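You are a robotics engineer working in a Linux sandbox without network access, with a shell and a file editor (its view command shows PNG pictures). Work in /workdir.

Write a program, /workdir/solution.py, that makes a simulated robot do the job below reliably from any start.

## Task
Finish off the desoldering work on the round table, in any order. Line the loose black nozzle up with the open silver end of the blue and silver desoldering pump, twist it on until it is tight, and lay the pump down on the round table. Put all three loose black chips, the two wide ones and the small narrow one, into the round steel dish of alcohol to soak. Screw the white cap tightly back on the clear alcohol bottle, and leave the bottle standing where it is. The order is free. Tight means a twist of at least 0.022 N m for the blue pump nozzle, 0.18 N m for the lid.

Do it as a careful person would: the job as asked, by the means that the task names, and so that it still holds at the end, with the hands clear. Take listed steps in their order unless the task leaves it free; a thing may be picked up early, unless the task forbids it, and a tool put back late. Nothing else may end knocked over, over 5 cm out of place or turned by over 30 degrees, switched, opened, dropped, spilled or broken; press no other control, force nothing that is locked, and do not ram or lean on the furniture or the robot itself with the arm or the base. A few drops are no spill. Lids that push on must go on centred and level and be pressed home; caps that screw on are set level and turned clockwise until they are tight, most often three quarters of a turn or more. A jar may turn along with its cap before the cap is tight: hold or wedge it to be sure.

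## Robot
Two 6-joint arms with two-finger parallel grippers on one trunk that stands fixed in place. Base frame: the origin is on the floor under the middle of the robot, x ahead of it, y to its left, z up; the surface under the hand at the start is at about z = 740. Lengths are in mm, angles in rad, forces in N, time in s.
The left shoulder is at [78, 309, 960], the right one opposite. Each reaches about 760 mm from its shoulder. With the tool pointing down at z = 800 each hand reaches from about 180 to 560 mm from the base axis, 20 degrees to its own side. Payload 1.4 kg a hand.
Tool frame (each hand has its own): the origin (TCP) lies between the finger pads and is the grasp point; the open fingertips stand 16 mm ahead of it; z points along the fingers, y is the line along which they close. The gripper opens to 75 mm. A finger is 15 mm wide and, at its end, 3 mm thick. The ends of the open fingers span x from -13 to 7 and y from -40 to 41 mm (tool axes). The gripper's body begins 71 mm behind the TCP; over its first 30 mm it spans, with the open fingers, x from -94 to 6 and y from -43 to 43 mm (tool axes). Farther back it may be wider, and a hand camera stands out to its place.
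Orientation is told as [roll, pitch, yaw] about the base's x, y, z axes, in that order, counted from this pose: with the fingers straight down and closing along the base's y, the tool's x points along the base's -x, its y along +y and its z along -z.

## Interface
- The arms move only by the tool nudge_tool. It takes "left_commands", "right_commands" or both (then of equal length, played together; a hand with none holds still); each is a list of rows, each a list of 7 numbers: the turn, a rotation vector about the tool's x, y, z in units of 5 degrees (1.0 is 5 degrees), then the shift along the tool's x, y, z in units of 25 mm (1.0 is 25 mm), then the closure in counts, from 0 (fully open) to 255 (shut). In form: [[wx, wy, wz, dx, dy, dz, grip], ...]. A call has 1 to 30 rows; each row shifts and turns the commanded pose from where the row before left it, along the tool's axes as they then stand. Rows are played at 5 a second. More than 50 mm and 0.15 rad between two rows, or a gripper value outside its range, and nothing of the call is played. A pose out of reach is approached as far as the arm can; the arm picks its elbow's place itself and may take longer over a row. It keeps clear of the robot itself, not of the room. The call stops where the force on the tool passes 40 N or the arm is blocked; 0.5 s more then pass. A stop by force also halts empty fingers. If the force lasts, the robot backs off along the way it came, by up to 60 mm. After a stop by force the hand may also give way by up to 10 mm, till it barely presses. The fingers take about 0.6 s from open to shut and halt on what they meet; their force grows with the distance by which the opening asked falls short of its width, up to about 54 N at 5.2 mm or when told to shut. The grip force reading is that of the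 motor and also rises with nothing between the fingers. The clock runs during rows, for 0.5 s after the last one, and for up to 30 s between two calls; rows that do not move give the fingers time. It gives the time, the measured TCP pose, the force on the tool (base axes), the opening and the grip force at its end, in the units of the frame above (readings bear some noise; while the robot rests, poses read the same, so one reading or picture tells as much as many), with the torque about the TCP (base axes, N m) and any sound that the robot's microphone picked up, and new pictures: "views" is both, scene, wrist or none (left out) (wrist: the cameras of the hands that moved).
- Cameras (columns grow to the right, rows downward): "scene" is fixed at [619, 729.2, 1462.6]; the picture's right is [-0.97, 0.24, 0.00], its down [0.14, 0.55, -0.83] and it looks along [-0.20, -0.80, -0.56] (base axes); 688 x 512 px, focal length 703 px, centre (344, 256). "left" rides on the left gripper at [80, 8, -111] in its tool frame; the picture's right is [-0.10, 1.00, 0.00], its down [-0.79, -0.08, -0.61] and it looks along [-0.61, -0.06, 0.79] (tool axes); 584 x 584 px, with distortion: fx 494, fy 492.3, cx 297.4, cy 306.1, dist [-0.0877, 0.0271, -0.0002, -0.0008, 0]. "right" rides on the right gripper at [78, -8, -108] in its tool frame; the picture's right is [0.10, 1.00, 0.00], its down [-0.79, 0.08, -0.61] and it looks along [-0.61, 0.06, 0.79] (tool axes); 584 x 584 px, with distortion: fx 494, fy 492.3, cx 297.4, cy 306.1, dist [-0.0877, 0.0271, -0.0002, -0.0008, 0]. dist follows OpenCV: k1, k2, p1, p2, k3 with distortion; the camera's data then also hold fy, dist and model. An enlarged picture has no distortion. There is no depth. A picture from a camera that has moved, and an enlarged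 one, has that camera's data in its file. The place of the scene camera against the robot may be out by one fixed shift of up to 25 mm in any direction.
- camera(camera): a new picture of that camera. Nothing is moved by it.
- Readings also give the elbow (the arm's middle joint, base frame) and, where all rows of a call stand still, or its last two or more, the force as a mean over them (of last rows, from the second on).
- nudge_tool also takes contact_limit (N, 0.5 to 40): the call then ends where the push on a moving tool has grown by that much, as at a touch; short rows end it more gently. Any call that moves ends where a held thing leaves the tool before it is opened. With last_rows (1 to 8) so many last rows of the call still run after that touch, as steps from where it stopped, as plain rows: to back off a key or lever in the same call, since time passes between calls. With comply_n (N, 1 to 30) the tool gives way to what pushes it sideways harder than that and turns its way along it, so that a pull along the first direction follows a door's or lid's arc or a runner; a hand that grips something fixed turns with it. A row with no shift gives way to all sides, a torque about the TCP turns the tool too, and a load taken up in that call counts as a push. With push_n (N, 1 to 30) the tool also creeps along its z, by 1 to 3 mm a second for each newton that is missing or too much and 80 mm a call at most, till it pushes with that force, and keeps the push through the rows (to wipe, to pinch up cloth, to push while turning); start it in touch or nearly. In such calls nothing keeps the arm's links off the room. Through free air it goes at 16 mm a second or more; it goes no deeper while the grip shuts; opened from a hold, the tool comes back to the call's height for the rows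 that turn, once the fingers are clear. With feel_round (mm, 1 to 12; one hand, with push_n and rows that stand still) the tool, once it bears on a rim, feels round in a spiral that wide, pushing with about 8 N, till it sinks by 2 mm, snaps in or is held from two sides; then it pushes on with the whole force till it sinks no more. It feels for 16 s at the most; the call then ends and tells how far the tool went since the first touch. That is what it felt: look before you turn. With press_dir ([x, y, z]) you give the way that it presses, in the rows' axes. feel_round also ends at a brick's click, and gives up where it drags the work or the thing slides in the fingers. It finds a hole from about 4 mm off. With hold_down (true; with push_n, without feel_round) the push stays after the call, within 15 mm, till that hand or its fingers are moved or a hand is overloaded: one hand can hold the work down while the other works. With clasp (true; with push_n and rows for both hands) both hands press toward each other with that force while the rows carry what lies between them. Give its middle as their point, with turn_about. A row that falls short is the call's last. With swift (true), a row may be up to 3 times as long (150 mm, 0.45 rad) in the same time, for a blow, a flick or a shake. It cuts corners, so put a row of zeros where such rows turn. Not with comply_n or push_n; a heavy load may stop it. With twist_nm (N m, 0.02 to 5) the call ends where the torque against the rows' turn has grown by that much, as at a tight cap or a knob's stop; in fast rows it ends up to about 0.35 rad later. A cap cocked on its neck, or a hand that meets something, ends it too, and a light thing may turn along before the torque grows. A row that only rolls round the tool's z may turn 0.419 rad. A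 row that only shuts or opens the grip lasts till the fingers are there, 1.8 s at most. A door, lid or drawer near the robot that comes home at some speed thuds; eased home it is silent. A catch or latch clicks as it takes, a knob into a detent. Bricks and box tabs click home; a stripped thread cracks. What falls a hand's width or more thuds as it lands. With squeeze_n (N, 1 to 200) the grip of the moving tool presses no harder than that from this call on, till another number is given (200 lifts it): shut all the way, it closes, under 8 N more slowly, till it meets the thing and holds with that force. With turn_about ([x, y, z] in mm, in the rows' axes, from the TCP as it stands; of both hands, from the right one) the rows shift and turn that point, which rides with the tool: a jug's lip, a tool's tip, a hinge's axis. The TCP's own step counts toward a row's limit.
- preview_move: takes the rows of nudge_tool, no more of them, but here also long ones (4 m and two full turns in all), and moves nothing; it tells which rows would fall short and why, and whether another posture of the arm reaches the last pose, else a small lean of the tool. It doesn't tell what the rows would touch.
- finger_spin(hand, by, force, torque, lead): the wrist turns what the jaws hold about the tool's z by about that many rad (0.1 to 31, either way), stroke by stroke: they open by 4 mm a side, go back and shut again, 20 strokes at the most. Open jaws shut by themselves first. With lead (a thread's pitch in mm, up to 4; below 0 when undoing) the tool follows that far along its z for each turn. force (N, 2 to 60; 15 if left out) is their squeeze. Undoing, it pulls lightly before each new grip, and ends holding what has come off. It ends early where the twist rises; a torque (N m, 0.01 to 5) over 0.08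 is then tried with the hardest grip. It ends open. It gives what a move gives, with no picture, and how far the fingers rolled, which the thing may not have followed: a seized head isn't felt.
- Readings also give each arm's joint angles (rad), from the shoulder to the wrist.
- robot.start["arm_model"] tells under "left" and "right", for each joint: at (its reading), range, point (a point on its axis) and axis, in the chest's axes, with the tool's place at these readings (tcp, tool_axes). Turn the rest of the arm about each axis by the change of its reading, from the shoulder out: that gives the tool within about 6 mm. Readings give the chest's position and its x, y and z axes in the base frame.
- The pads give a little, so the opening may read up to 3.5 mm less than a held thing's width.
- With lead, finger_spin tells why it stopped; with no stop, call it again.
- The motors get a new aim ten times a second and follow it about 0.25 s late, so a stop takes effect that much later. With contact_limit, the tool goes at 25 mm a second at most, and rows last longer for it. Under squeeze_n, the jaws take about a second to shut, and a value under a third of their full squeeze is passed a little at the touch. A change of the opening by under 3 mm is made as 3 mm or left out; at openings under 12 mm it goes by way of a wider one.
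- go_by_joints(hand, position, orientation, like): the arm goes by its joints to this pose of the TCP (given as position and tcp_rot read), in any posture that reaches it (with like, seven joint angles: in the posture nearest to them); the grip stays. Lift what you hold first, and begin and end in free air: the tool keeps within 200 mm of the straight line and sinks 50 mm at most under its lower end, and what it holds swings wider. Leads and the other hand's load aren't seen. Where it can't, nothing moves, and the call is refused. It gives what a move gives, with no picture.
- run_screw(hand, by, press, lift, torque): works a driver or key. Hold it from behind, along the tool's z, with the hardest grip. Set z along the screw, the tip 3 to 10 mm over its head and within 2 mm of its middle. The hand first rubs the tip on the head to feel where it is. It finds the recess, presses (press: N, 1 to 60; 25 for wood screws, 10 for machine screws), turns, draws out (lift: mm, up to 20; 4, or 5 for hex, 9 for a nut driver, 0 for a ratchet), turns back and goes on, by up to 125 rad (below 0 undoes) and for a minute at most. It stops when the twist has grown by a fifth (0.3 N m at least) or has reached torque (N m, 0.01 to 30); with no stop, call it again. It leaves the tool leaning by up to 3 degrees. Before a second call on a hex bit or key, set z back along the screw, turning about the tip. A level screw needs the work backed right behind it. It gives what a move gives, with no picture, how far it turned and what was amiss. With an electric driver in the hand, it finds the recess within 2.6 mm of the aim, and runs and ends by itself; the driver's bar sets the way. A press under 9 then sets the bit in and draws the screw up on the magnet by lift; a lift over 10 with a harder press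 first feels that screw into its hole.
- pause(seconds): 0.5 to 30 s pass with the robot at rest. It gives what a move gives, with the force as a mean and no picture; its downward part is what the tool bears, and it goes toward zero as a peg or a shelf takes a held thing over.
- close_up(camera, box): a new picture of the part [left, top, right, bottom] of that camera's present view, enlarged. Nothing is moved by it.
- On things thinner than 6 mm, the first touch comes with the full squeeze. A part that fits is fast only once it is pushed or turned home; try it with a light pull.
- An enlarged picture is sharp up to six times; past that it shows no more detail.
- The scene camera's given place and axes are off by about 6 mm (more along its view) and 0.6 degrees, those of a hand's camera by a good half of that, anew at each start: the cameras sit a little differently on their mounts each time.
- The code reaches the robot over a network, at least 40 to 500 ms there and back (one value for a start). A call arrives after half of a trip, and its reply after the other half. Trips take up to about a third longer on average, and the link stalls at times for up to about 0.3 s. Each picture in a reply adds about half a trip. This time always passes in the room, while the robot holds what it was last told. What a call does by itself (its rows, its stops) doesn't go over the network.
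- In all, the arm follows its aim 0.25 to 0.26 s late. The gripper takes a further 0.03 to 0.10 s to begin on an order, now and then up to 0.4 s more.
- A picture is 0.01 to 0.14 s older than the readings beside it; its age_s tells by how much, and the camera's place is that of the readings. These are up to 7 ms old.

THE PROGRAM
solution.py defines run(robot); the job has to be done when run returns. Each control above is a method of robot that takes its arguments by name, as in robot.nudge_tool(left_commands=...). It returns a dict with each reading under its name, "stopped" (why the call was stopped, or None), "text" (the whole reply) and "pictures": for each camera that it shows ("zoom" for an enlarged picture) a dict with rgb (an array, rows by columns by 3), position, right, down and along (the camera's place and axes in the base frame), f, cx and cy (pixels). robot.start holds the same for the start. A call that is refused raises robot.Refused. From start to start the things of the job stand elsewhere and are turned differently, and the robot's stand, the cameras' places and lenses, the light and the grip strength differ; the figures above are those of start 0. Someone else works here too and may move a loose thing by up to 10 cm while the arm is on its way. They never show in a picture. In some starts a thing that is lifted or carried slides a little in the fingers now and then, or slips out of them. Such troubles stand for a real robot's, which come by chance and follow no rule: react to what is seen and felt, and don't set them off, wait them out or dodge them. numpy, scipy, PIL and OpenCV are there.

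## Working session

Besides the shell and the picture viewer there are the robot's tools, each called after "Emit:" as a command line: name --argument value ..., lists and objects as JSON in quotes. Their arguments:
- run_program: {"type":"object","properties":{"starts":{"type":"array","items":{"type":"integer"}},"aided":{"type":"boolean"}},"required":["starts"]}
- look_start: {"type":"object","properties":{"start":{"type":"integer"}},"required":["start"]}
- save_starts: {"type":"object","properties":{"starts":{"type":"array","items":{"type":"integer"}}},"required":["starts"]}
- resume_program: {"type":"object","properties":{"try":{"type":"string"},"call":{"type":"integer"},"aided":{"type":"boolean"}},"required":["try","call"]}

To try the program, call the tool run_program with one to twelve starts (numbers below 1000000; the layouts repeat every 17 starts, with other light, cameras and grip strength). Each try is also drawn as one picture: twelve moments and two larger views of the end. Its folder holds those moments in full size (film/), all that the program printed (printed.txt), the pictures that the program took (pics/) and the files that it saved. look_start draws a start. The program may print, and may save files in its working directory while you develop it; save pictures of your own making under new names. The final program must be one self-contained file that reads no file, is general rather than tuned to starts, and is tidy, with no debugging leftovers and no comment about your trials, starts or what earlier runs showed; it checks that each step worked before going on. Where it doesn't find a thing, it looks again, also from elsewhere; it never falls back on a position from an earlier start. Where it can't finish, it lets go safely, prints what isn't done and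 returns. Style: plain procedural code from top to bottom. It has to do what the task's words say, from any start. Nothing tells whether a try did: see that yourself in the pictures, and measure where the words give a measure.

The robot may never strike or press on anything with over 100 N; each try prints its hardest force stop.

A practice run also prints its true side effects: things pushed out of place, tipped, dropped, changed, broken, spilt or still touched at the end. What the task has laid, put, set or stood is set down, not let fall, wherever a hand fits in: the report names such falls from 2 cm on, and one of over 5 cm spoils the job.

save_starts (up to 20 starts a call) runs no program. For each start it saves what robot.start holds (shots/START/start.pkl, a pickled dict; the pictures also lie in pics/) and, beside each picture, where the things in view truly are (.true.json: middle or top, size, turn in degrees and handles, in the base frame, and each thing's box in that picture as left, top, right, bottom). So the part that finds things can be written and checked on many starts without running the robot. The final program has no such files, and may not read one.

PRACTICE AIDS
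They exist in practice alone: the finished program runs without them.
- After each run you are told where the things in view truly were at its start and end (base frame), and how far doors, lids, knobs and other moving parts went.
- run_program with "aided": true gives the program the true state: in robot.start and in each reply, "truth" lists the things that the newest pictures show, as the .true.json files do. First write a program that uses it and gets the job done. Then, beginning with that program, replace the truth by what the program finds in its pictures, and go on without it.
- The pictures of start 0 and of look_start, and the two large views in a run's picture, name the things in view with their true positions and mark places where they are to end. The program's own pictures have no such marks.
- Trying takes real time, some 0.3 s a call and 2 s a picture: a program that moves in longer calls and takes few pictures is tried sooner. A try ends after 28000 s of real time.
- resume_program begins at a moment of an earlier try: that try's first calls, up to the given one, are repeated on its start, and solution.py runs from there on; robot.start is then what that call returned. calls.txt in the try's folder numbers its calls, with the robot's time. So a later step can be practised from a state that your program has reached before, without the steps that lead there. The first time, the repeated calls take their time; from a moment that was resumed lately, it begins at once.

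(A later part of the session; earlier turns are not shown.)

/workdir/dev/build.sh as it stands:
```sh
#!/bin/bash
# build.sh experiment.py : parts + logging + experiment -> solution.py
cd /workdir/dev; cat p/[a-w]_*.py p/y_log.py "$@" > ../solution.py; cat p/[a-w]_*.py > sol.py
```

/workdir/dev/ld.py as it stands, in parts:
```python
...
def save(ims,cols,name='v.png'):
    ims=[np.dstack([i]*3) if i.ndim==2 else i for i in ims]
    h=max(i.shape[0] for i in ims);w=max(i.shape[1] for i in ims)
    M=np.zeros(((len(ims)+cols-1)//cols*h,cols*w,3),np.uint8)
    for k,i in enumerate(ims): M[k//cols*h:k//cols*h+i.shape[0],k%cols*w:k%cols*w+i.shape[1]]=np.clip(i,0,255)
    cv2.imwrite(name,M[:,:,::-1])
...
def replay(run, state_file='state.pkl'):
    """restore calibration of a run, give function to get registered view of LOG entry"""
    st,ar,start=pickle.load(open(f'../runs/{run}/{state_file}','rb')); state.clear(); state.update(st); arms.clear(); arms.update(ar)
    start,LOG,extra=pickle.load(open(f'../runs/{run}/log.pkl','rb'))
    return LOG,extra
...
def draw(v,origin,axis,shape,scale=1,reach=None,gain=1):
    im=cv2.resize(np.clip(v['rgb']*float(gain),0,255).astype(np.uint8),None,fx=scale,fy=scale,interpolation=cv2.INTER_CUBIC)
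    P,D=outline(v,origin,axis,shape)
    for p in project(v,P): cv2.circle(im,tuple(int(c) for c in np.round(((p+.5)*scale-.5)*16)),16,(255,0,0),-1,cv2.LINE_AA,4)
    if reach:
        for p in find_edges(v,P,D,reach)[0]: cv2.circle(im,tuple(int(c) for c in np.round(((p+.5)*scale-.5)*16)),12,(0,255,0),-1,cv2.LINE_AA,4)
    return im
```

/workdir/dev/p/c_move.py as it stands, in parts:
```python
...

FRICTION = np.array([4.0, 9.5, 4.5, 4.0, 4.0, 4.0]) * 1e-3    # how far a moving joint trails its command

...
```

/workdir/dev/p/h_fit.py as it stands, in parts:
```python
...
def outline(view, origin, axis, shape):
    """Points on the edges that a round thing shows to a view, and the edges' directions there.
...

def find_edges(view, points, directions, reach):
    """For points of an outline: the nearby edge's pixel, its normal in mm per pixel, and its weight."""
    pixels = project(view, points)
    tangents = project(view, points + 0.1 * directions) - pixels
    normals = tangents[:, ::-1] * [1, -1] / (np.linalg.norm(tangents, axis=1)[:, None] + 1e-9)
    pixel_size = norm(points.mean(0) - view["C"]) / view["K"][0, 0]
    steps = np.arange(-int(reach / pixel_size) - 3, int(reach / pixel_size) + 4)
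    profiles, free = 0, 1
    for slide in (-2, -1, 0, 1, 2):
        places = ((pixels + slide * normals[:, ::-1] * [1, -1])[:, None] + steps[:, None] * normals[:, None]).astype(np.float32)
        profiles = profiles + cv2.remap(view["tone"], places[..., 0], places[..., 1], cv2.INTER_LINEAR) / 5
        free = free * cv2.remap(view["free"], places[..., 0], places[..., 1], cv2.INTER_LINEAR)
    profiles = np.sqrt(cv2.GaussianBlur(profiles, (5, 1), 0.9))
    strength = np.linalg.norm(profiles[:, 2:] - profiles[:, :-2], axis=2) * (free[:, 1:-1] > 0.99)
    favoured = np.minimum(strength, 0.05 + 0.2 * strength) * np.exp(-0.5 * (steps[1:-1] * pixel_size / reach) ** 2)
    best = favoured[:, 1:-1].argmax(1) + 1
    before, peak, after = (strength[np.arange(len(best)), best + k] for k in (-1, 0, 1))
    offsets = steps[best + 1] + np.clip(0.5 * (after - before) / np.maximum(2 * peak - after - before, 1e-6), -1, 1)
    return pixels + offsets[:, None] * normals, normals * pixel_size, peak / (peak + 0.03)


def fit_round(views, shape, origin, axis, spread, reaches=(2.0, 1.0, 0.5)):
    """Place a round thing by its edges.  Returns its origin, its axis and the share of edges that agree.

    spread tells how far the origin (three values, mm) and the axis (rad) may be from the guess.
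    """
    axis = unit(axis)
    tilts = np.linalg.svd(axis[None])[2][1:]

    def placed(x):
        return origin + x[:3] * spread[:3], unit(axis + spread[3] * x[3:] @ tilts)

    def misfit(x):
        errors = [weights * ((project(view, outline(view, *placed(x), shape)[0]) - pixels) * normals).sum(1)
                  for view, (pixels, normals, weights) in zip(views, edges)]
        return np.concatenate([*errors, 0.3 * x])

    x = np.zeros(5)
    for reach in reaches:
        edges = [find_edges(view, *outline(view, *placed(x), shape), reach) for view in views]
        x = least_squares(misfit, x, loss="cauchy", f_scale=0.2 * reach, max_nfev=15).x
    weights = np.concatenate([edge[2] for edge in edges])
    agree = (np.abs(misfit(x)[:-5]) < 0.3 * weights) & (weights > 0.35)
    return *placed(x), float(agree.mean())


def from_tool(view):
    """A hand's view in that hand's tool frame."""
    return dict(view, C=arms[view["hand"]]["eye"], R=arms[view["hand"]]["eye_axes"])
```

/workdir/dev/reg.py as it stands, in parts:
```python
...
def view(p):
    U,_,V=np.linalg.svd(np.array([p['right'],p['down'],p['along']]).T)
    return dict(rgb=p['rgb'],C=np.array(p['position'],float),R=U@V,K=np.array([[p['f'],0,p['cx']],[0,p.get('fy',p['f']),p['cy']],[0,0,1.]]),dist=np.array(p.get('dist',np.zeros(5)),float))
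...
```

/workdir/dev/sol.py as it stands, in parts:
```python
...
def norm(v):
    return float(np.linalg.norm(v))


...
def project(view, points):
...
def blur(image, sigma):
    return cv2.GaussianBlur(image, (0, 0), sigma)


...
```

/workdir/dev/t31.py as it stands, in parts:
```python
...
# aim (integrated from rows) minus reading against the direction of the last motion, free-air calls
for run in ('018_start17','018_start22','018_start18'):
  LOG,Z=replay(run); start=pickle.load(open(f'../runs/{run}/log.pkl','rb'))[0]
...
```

Emit:
run_program --starts '[17,22]' --aided true

```text
start 17: the program ran to its end; ended at 346 s after 324 calls; force stops 0; side effects: none; picture: runs/020_start17/film.png
truly, at the start (base frame, mm): alcohol bottle middle [421.0, 126.0, 806.0], turned 173.0 degrees; salvaged KVM3618T driver chip middle [370.0, -169.0, 742.0], turned -114.0 degrees; wash dish middle [484.0, -107.0, 763.0], turned 86.0 degrees; salvaged KVM3618 driver chip middle [461.0, -257.0, 742.0], turned -111.0 degrees; logic chip middle [423.0, -49.0, 743.0], turned 88.0 degrees; blue desoldering pump middle [384.0, -14.0, 750.0], turned -52.0 degrees; round table top [530.0, -35.0, 740.0], turned -45.0 degrees; blue pump nozzle middle [332.0, -120.0, 753.0], turned -45.0 degrees; blue pump release button middle [395.0, -6.0, 761.0], slid to -0.0 (shut 0.0, open 2.0); lid middle [290.0, 35.0, 748.0], turned -45.0 degrees; blue pump plunger middle [434.0, 24.0, 753.0], slid to -0.0 (shut 0.0, open 26.0); blue soldering iron middle [624.0, -232.0, 755.0], turned -97.0 degrees; white pocket screwdriver middle [650.0, -110.0, 746.0], turned 174.0 degrees
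truly, at the end (base frame, mm): alcohol bottle middle [421.0, 126.0, 806.0], turned 173.0 degrees; salvaged KVM3618T driver chip middle [370.0, -169.0, 742.0], turned -114.0 degrees; wash dish middle [484.0, -107.0, 763.0], turned 86.0 degrees; salvaged KVM3618 driver chip middle [461.0, -257.0, 742.0], turned -111.0 degrees; logic chip middle [423.0, -49.0, 743.0], turned 88.0 degrees; blue desoldering pump middle [384.0, -14.0, 750.0], turned -52.0 degrees; round table top [530.0, -35.0, 740.0], turned -45.0 degrees; blue pump nozzle middle [332.0, -120.0, 753.0], turned -45.0 degrees; blue pump release button middle [395.0, -6.0, 761.0], slid to -0.0 (shut 0.0, open 2.0); lid middle [290.0, 35.0, 748.0], turned -45.0 degrees; blue pump plunger middle [434.0, 24.0, 753.0], slid to -0.0 (shut 0.0, open 26.0); blue soldering iron middle [624.0, -232.0, 755.0], turned -97.0 degrees; white pocket screwdriver middle [650.0, -110.0, 746.0], turned 174.0 degrees
truly, parts that move: blue pump release button slides from 0 (shut) to 2 (open) mm: -0 at the start, -0 to -0 on the way, -0 at the end; blue pump plunger slides from 0 (shut) to 26 (open) mm: -0 at the start, -0 to -0 on the way, -0 at the end
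left 0 lat [1.58, 1.41, 0.61, 0.61, 0.97] z [5.0, 3.6, 1.1, 1.0, 2.4] mean last [ 0.7 -0.2  2. ]
left 0.7 lat [1.21, 1.09, 0.79, 0.83, 1.16] z [3.2, 2.3, 0.9, 0.8, 1.9] mean last [ 0.1 -0.1  0.3]
left 1.0 lat [1.23, 0.83, 0.78, 0.61, 0.88] z [2.0, 1.8, 0.8, 0.6, 1.4] mean last [-0.1 -0.2 -0. ]
left 1.3 lat [0.96, 0.82, 1.07, 0.93, 1.73] z [1.0, 0.7, 0.7, 0.7, 1.0] mean last [ 1.   0.7 -0.1]
right 0 lat [1.72, 1.26, 0.97, 0.78, 0.58] z [5.5, 4.4, 2.3, 1.8, 2.2] mean last [ 0.1 -0.2  1.8]
right 0.7 lat [1.18, 1.07, 0.79, 0.75, 1.01] z [3.3, 2.6, 0.8, 0.6, 1.9] mean last [-0.1  0.1  0.8]
right 1.0 lat [1.31, 1.0, 0.73, 0.74, 0.57] z [1.6, 1.6, 1.0, 0.7, 0.8] mean last [ 0.  -0.   0.4]
right 1.3 lat [1.33, 1.32, 1.15, 1.31, 1.3] z [0.8, 0.5, 0.8, 0.5, 0.8] mean last [0.1 0.9 0.5]

start 22: the program ran to its end; ended at 374 s after 324 calls; force stops 0; side effects: none; picture: runs/020_start22/film.png
truly, at the start (base frame, mm): alcohol bottle middle [449.0, 230.0, 806.0], turned -18.0 degrees; salvaged KVM3618T driver chip middle [506.0, -222.0, 742.0], turned -103.0 degrees; wash dish middle [437.0, -18.0, 763.0], turned -132.0 degrees; salvaged KVM3618 driver chip middle [470.0, -181.0, 742.0], turned 121.0 degrees; logic chip middle [476.0, -128.0, 743.0], turned 124.0 degrees; blue desoldering pump middle [384.0, 56.0, 750.0], turned -52.0 degrees; round table top [530.0, 36.0, 740.0], turned -45.0 degrees; blue pump nozzle middle [332.0, -49.0, 753.0], turned -45.0 degrees; blue pump release button middle [395.0, 65.0, 761.0], slid to -0.0 (shut 0.0, open 2.0); lid middle [290.0, 106.0, 748.0], turned -45.0 degrees; blue pump plunger middle [434.0, 95.0, 753.0], slid to -0.0 (shut 0.0, open 26.0); blue soldering iron middle [624.0, -161.0, 755.0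], turned -97.0 degrees; white pocket screwdriver middle [650.0, -39.0, 746.0], turned 174.0 degrees
truly, at the end (base frame, mm): alcohol bottle middle [449.0, 230.0, 806.0], turned -18.0 degrees; salvaged KVM3618T driver chip middle [506.0, -222.0, 742.0], turned -103.0 degrees; wash dish middle [437.0, -18.0, 763.0], turned -132.0 degrees; salvaged KVM3618 driver chip middle [470.0, -181.0, 742.0], turned 121.0 degrees; logic chip middle [476.0, -128.0, 743.0], turned 124.0 degrees; blue desoldering pump middle [384.0, 56.0, 750.0], turned -52.0 degrees; round table top [530.0, 36.0, 740.0], turned -45.0 degrees; blue pump nozzle middle [332.0, -49.0, 753.0], turned -45.0 degrees; blue pump release button middle [395.0, 65.0, 761.0], slid to -0.0 (shut 0.0, open 2.0); lid middle [290.0, 106.0, 748.0], turned -45.0 degrees; blue pump plunger middle [434.0, 95.0, 753.0], slid to -0.0 (shut 0.0, open 26.0); blue soldering iron middle [624.0, -161.0, 755.0], turned -97.0 degrees; white pocket screwdriver middle [650.0, -39.0, 746.0], turned 174.0 degrees
truly, parts that move: blue pump release button slides from 0 (shut) to 2 (open) mm: -0 at the start, -0 to -0 on the way, -0 at the end; blue pump plunger slides from 0 (shut) to 26 (open) mm: -0 at the start, -0 to -0 on the way, -0 at the end
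left 0 lat [1.97, 1.58, 0.85, 0.89, 0.79] z [4.9, 3.9, 1.9, 1.5, 2.7] mean last [ 0.2 -0.3  2.1]
left 0.7 lat [1.48, 1.42, 0.59, 0.79, 0.94] z [3.1, 2.3, 1.3, 0.8, 1.8] mean last [ 0.4 -0.1  1. ]
left 1.0 lat [1.38, 1.35, 1.22, 1.14, 1.16] z [2.0, 2.5, 0.8, 0.6, 1.2] mean last [ 0.5 -0.6  0.6]
left 1.3 lat [1.11, 1.39, 1.18, 1.49, 1.32] z [1.8, 1.9, 0.8, 0.8, 1.2] mean last [ 0.8 -0.1  0.1]
right 0 lat [1.89, 1.63, 0.77, 0.46, 0.87] z [5.6, 4.1, 2.2, 0.5, 1.9] mean last [ 0.1 -0.2  1.5]
right 0.7 lat [1.09, 1.09, 0.7, 0.92, 0.72] z [3.5, 2.3, 1.3, 0.9, 1.9] mean last [ 0.2 -0.1  1.1]
right 1.0 lat [0.89, 1.21, 1.0, 0.79, 1.05] z [1.6, 1.8, 0.8, 0.4, 1.1] mean last [0.7 0.2 0.7]
right 1.3 lat [0.83, 1.0, 0.91, 1.19, 1.26] z [0.8, 0.7, 0.6, 1.0, 1.0] mean last [ 0.5  0.3 -0.4]
```

```bash
cd /workdir/dev; sed -i 's/FRICTION = np.array(\[4.0, 9.5, 4.5, 4.0, 4.0, 4.0\])/FRICTION = np.array([4.0, 11.0, 5.0, 3.8, 3.8, 3.8])/' p/c_move.py
python3 - <<'E'
s=open('p/h_fit.py').read()
old=s[s.index('def find_edges'):s.index('    pixel_size = norm(points.mean(0)')]
new='''def edge_normals(view, points, directions):
    """The pixels of an outline's points, the outline's normals there, and the size of a pixel in mm."""
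    pixels = project(view, points)
    tangents = project(view, points + 0.1 * directions) - pixels
    normals = tangents[:, ::-1] * [1, -1] / (np.linalg.norm(tangents, axis=1)[:, None] + 1e-9)
    return pixels, normals, norm(points.mean(0) - view["C"]) / view["K"][0, 0]


def edge_scores(view, points, directions, shifts):
    """For each of some shifts of an outline, how well it then lies on edges."""
    _, normals, pixel_size = edge_normals(view, points, directions)
    tone = np.sqrt(blur(view["tone"], 0.25 / pixel_size))
    pixels = project(view, points + shifts[:, None])
    sides = [(pixels + side / pixel_size * normals).astype(np.float32) for side in (-0.4, 0.4)]
    inner, outer = (cv2.remap(tone, side, None, cv2.INTER_LINEAR, borderMode=cv2.BORDER_REPLICATE) for side in sides)
    strength = np.linalg.norm(outer - inner, axis=2) * cv2.remap(view["free"], sides[0], None, cv2.INTER_LINEAR)
    return (strength / (strength + 0.06)).mean(1)


def find_edges(view, points, directions, reach):
    """For points of an outline: the nearby edge's pixel, its normal in mm per pixel, and its weight."""
    pixels, normals, pixel_size = edge_normals(view, points, directions)
'''
s=s.replace(old,new).replace('''    pixel_size = norm(points.mean(0) - view["C"]) / view["K"][0, 0]
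    steps''','    steps')
s=s.replace('def fit_round(views, shape, origin, axis, spread, reaches=(2.0, 1.0, 0.5)):','def fit_round(views, shape, origin, axis, spread):')
s=s.replace('''    x = np.zeros(5)
    for reach in reaches:
''','''    steps = np.arange(-3 * spread[:3].max(), 3 * spread[:3].max(), 0.4)
    starts = np.array(list(product(steps, steps))) @ np.linalg.pinv(views[0]["R"][:, :2].T * spread[:3]).T
    starts = starts[np.linalg.norm(starts, axis=1) < 3]
    scores = np.mean([edge_scores(view, *outline(view, origin, axis, shape), starts * spread[:3]) for view in views], 0)
    x = np.r_[starts[np.argmax(scores - 0.004 * (starts ** 2).sum(1))], 0, 0]
    for reach in (1.2, 0.7, 0.5):
''')
open('p/h_fit.py','w').write(s)
E
./build.sh; cat > t35.py <<'E'
from ld import *
ims=[]
for run in ('018_start17','018_start18','018_start22','018_start25'):
    LOG,FITS=replay(run)
    for n,views,shape,o,a,sp,r in FITS:
        vs=[]
        for v in views:
            t=(v['rgb']/np.percentile(v['rgb'].reshape(-1,3),70,axis=0)).astype(np.float32); vs.append(dict(v,tone=t,free=np.ones(t.shape[:2],np.float32)))
        t0=time.time(); r2=fit_round(vs,shape,o,a,sp)
        ch=norm(r2[0]-r[0])
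        if ch>0.4 or r2[2]<.6:
            print(run[-2:],n,shape[0],sp,'old',r[0]-o,round(r[2],2),'new',r2[0]-o,round(r2[2],2),round(time.time()-t0,1))
            if ch>0.4 and len(ims)<12: ims.append(cv2.resize(draw(vs[0],r2[0],r2[1],shape),(400,400)))
    print(run,len(FITS))
save(ims,4)
E
python3 t35.py
```

```text
17 47 ('near', 26.25, 66) [2.   2.   0.01 0.  ] old [ 0.32  0.05 -0.  ] 0.58 new [0. 0. 0.] 0.56 0.0
17 48 ('far', 13.6, 15.5) [3.   0.5  2.   0.05] old [-1.24  0.12 -2.7 ] 0.5 new [-4.17  0.63  1.18] 0.94 0.0
17 62 ('near', 26.25, 66) [2.   2.   0.01 0.  ] old [ 0.4   0.25 -0.  ] 0.53 new [0. 0. 0.] 0.52 0.0
17 63 ('far', 13.6, 15.5) [3.   0.5  0.3  0.05] old [-0.12  0.11  0.  ] 0.48 new [ 3.22 -0.02  1.35] 0.94 0.0
17 74 ('near', 26.25, 66) [2.   2.   0.01 0.  ] old [ 0.41  0.07 -0.  ] 0.59 new [0. 0. 0.] 0.58 0.0
17 75 ('far', 13.6, 15.5) [3.   0.5  0.3  0.05] old [ 0.31  0.15 -0.01] 0.44 new [ 3.16 -0.02  0.95] 0.96 0.0
17 86 ('near', 26.25, 66) [2.   2.   0.01 0.  ] old [ 0.47  0.1  -0.  ] 0.59 new [0. 0. 0.] 0.55 0.0
17 87 ('far', 13.6, 15.5) [3.   0.5  0.3  0.05] old [ 0.67  0.1  -0.01] 0.48 new [ 3.24 -0.04  1.42] 0.96 0.0
17 103 ('near', 26.25, 66) [2.   2.   0.01 0.  ] old [ 0.44  0.1  -0.  ] 0.56 new [0. 0. 0.] 0.57 0.0
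17 104 ('far', 13.6, 15.5) [3.   0.5  0.3  0.05] old [ 1.53 -0.03 -0.02] 0.5 new [ 3.16 -0.01  0.85] 0.96 0.0
17 114 ('near', 26.25, 66) [2.   2.   0.01 0.  ] old [ 0.45  0.34 -0.  ] 0.56 new [0. 0. 0.] 0.59 0.0
17 115 ('far', 13.6, 15.5) [3.   0.5  0.3  0.05] old [ 1.1   0.07 -0.  ] 0.52 new [ 3.06 -0.01  0.76] 0.96 0.0
17 134 ('near', 26.25, 66) [2.   2.   0.01 0.  ] old [-0.11  1.33 -0.  ] 0.67 new [0.36 2.54 0.  ] 0.7 0.1
17 264 ('near', 9.84, 0) [2.   2.   0.01 0.01] old [0.89 0.4  0.  ] 0.59 new [2.65 1.97 0.  ] 0.96 0.1
17 269 ('near', 9.84, 0) [2.   2.   0.01 0.01] old [1.34 0.46 0.  ] 0.55 new [ 4.39  2.16 -0.  ] 0.97 0.1
17 315 ('whole', 9.25, 0) [2.  2.  2.  0.1] old [-0.38  0.29  0.29] 0.86 new [0. 0. 0.] 0.63 0.2
17 320 ('near', 9.84, 0) [3.   0.5  2.   0.05] old [-2.91 -1.42  3.02] 0.75 new [-2.52 -1.35  2.52] 0.95 0.1
17 320 ('near', 9.84, 0) [3.   0.5  2.   0.05] old [ 1.09 -1.42  1.68] 0.74 new [ 0.45 -1.34  2.56] 0.95 0.1
17 320 ('near', 9.84, 0) [3.   0.5  2.   0.05] old [ 0.57 -0.31  0.8 ] 0.62 new [-5.54 -1.34  2.54] 0.94 0.1
17 321 ('whole', 9.25, 0) [2.   2.   0.5  0.02] old [-0.12 -0.37  0.03] 0.81 new [ 0.52 -1.44  1.69] 0.86 0.1
018_start17 35
18 51 ('near', 26.25, 66) [2.   2.   0.01 0.  ] old [-0.36 -0.5  -0.  ] 0.73 new [-0.  0.  0.] 0.73 0.0
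18 52 ('far', 13.6, 15.5) [3.   0.5  2.   0.05] old [-0.42  0.23 -4.41] 0.6 new [-3.91 -0.76  0.63] 0.96 0.0
18 61 ('near', 26.25, 66) [2.   2.   0.01 0.  ] old [-0.22 -0.47 -0.  ] 0.68 new [0. 0. 0.] 0.64 0.0
18 62 ('far', 13.6, 15.5) [3.   0.5  0.3  0.05] old [ 1.08 -0.35 -0.01] 0.4 new [ 3.   -0.    0.92] 0.94 0.0
18 77 ('near', 26.25, 66) [2.   2.   0.01 0.  ] old [-0.29 -0.52 -0.  ] 0.68 new [0. 0. 0.] 0.6 0.0
18 107 ('near', 26.25, 66) [2.   2.   0.01 0.  ] old [-0.17 -0.59 -0.  ] 0.71 new [0. 0. 0.] 0.62 0.0
18 108 ('far', 13.6, 15.5) [3.   0.5  0.3  0.05] old [ 1.54 -0.16 -0.01] 0.35 new [ 2.87 -0.    0.94] 0.96 0.0
18 124 ('near', 26.25, 66) [2.   2.   0.01 0.  ] old [-0.27 -0.48 -0.  ] 0.7 new [0. 0. 0.] 0.62 0.0
18 125 ('far', 13.6, 15.5) [3.   0.5  0.3  0.05] old [ 0.8  -0.39 -0.01] 0.33 new [ 3.15 -0.05  0.72] 0.94 0.0
18 137 ('near', 26.25, 66) [2.   2.   0.01 0.  ] old [-0.34 -0.51 -0.  ] 0.71 new [0. 0. 0.] 0.68 0.0
18 138 ('far', 13.6, 15.5) [3.   0.5  0.3  0.05] old [ 0.55  0.06 -0.01] 0.31 new [ 3.21 -0.06  0.88] 0.94 0.0
18 152 ('near', 26.25, 66) [2.   2.   0.01 0.  ] old [-0.29 -0.53 -0.  ] 0.71 new [0. 0. 0.] 0.65 0.0
18 153 ('far', 13.6, 15.5) [3.   0.5  0.3  0.05] old [ 2.41 -0.24  0.02] 0.52 new [ 3.09 -0.01  0.46] 0.94 0.0
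18 276 ('near', 9.84, 0) [2.   2.   0.01 0.01] old [1.16 0.69 0.  ] 0.56 new [ 2.89  2.04 -0.  ] 0.97 0.1
18 281 ('near', 9.84, 0) [2.   2.   0.01 0.01] old [1.41 0.74 0.  ] 0.66 new [4.33 2.06 0.  ] 0.97 0.0
18 329 ('near', 9.84, 0) [3.   0.5  2.   0.05] old [-0.9  -0.26  0.7 ] 0.52 new [-4.68 -0.21  0.57] 0.9 0.1
18 329 ('near', 9.84, 0) [3.   0.5  2.   0.05] old [ 4.22 -0.96 -7.85] 0.46 new [-7.68 -0.21  0.58] 0.9 0.2
18 330 ('whole', 9.25, 0) [2.   2.   0.5  0.02] old [ 0.19 -0.09  1.24] 0.91 new [0.39 0.87 0.06] 0.86 0.1
018_start18 44
22 46 ('near', 26.25, 66) [2.   2.   0.01 0.  ] old [ 0.06 -0.24  0.  ] 0.72 new [0. 0. 0.] 0.59 0.0
22 47 ('far', 13.6, 15.5) [3.   0.5  2.   0.05] old [-0.47  0.06 -3.35] 0.75 new [-3.98 -0.02  1.19] 0.96 0.0
22 57 ('far', 13.6, 15.5) [3.   0.5  0.3  0.05] old [ 0.28 -0.24 -0.  ] 0.31 new [ 3.24 -0.01  1.89] 0.96 0.0
22 70 ('near', 26.25, 66) [2.   2.   0.01 0.  ] old [-0.14  0.01 -0.  ] 0.68 new [0. 0. 0.] 0.52 0.0
22 71 ('far', 13.6, 15.5) [3.   0.5  0.3  0.05] old [-0.46 -0.06 -0.04] 0.35 new [ 3.38 -0.07  1.46] 0.94 0.0
22 84 ('far', 13.6, 15.5) [3.   0.5  0.3  0.05] old [ 0.8  -0.32 -0.04] 0.33 new [ 3.32 -0.02  1.98] 0.96 0.0
22 96 ('far', 13.6, 15.5) [3.   0.5  0.3  0.05] old [ 1.27 -0.12 -0.01] 0.31 new [ 3.31 -0.05  1.67] 0.96 0.0
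22 111 ('near', 26.25, 66) [2.   2.   0.01 0.  ] old [-0.06 -0.07  0.  ] 0.67 new [-0.  0.  0.] 0.54 0.0
22 112 ('far', 13.6, 15.5) [3.   0.5  0.3  0.05] old [ 0.68  0.05 -0.01] 0.31 new [ 3.33 -0.04  1.67] 0.94 0.0
22 123 ('far', 13.6, 15.5) [3.   0.5  0.3  0.05] old [ 0.98 -0.06 -0.05] 0.33 new [ 3.36 -0.04  2.27] 0.96 0.0
22 139 ('near', 26.25, 66) [2.   2.   0.01 0.  ] old [-0.09 -0.05  0.  ] 0.66 new [0. 0. 0.] 0.51 0.0
22 140 ('far', 13.6, 15.5) [3.   0.5  0.3  0.05] old [ 0.59 -0.29  0.01] 0.31 new [ 3.42 -0.05  1.9 ] 0.96 0.0
22 262 ('near', 9.84, 0) [2.   2.   0.01 0.01] old [0.63 0.87 0.  ] 0.6 new [ 3.19  2.11 -0.  ] 0.97 0.0
22 278 ('near', 9.84, 0) [2.   2.   0.01 0.01] old [0.81 0.79 0.  ] 0.6 new [ 3.06  2.14 -0.  ] 0.96 0.1
22 294 ('near', 9.84, 0) [2.   2.   0.01 0.01] old [0.62 1.09 0.  ] 0.65 new [ 3.02  2.19 -0.  ] 0.96 0.1
22 340 ('whole', 9.25, 0) [2.  2.  2.  0.1] old [-0.32  0.13  0.3 ] 0.77 new [0. 0. 0.] 0.61 0.1
22 343 ('near', 9.84, 0) [3.   0.5  2.   0.05] old [ 1.53  0.04 -1.86] 0.57 new [-4.78  0.08  0.14] 0.89 0.1
22 344 ('whole', 9.25, 0) [2.   2.   0.5  0.02] old [ 0.05 -0.5   0.05] 0.78 new [ 0.07 -1.1   0.85] 0.82 0.2
22 357 ('near', 9.84, 0) [2.   2.   1.   0.02] old [-1.59  1.42  0.46] 0.71 new [-1.56 -0.48  2.4 ] 0.91 0.1
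018_start22 45
25 45 ('near', 26.25, 66) [2.   2.   0.01 0.  ] old [ 0.06  0.09 -0.  ] 0.64 new [0. 0. 0.] 0.55 0.0
25 46 ('far', 13.6, 15.5) [3.   0.5  2.   0.05] old [ 0.6  -1.16 -3.25] 0.52 new [-3.89 -0.04  0.46] 0.92 0.0
25 62 ('near', 26.25, 66) [2.   2.   0.01 0.  ] old [ 0.38  0.71 -0.  ] 0.64 new [0. 0. 0.] 0.57 0.0
25 187 ('near', 9.84, 0) [2.   2.   0.01 0.01] old [ 1.67  0.71 -0.  ] 0.59 new [3.93 1.9  0.  ] 0.95 0.0
25 236 ('near', 9.84, 0) [3.   0.5  2.   0.05] old [-0.26 -0.45 -1.55] 0.49 new [-4.58 -0.4   0.79] 0.95 0.0
25 236 ('near', 9.84, 0) [3.   0.5  2.   0.05] old [ 1.16 -1.39 -3.12] 0.39 new [-7.59 -0.4   0.79] 0.96 0.0
018_start25 17
```

```bash
cd /workdir/dev; python3 - <<'E'
s=open('p/h_fit.py').read()
a=s.index('    def misfit(x):'); b=s.index('def from_tool')
s=s[:a]+'''    def misfit(x):
        return np.concatenate([((project(view, outline(view, *placed(x), shape)[0]) - pixels) * normals).sum(1)
                               for view, (pixels, normals, _) in zip(views, edges)])

    steps = np.arange(-3 * spread[:3].max(), 3 * spread[:3].max(), 0.4)
    starts = np.array(list(product(steps, steps))) @ np.linalg.pinv(views[0]["R"][:, :2].T * spread[:3]).T
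    starts = starts[np.linalg.norm(starts, axis=1) < 3]
    scores = np.mean([edge_scores(view, *outline(view, origin, axis, shape), starts * spread[:3]) for view in views], 0)
    x = np.r_[starts[np.argmax(scores - 0.004 * (starts ** 2).sum(1))], 0, 0]
    for reach in (1.2, 0.7, 0.5):
        edges = [find_edges(view, *outline(view, *placed(x), shape), reach) for view in views]
        weights, limit = np.concatenate([edge[2] for edge in edges]), 0.5 * reach
        x = x + least_squares(lambda change: np.r_[weights * limit * np.tanh(misfit(x + change) / limit), 0.3 * (x + change)],
                              np.zeros(5), max_nfev=15).x
    return *placed(x), float(np.mean((np.abs(misfit(x)) < 0.3) & (weights > 0.35)))


'''+s[b:]
open('p/h_fit.py','w').write(s)
E
./build.sh; cat > t35.py <<'E'
from ld import *
ims=[]
for run in ('018_start17','018_start18','018_start22','018_start25'):
    LOG,FITS=replay(run); seen=set()
    for n,views,shape,o,a,sp,r in FITS:
        if shape[0][1] not in (26.25,9.25) or (shape[0] in seen and shape[0][1]>20): continue
        seen.add(shape[0])
        vs=[]
        for v in views:
            t=(v['rgb']/np.percentile(v['rgb'].reshape(-1,3),70,axis=0)).astype(np.float32); vs.append(dict(v,tone=t,free=np.ones(t.shape[:2],np.float32)))
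        r2=fit_round(vs,shape,o,a,sp)
        print(run[-2:],n,shape[0],sp,'old',r[0]-o,round(r[2],2),'new',r2[0]-o,round(r2[2],2))
        if shape[0][1]>20: ims.append(draw(vs[0],r2[0],r2[1],shape,reach=.7))
save(ims,2)
E
python3 t35.py
```

```text
17 47 ('near', 26.25, 66) [2.   2.   0.01 0.  ] old [ 0.32  0.05 -0.  ] 0.58 new [ 0.08  0.28 -0.  ] 0.62
17 315 ('whole', 9.25, 0) [2.  2.  2.  0.1] old [-0.38  0.29  0.29] 0.86 new [-0.38  0.29  0.29] 0.86
17 321 ('whole', 9.25, 0) [2.   2.   0.5  0.02] old [-0.12 -0.37  0.03] 0.81 new [ 0.07 -0.6   0.25] 0.83
18 51 ('near', 26.25, 66) [2.   2.   0.01 0.  ] old [-0.36 -0.5  -0.  ] 0.73 new [-0.19 -0.09 -0.  ] 0.71
18 324 ('whole', 9.25, 0) [2.  2.  2.  0.1] old [-0.79 -0.63  0.99] 0.81 new [-0.78 -0.63  0.97] 0.82
18 330 ('whole', 9.25, 0) [2.   2.   0.5  0.02] old [ 0.19 -0.09  1.24] 0.91 new [0.37 0.73 0.25] 0.89
22 46 ('near', 26.25, 66) [2.   2.   0.01 0.  ] old [ 0.06 -0.24  0.  ] 0.72 new [0.03 0.06 0.  ] 0.72
22 340 ('whole', 9.25, 0) [2.  2.  2.  0.1] old [-0.32  0.13  0.3 ] 0.77 new [-0.22  0.18  0.2 ] 0.76
22 344 ('whole', 9.25, 0) [2.   2.   0.5  0.02] old [ 0.05 -0.5   0.05] 0.78 new [ 0.09 -0.68  0.22] 0.86
25 45 ('near', 26.25, 66) [2.   2.   0.01 0.  ] old [ 0.06  0.09 -0.  ] 0.64 new [ 0.05  0.19 -0.  ] 0.69
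25 231 ('whole', 9.25, 0) [2.  2.  2.  0.1] old [-0.75 -0.57  0.49] 0.73 new [-0.71 -0.58  0.44] 0.72
25 237 ('whole', 9.25, 0) [2.   2.   0.5  0.02] old [ 0.23 -0.22  0.06] 0.9 new [ 0.29 -0.14  0.06] 0.93
```

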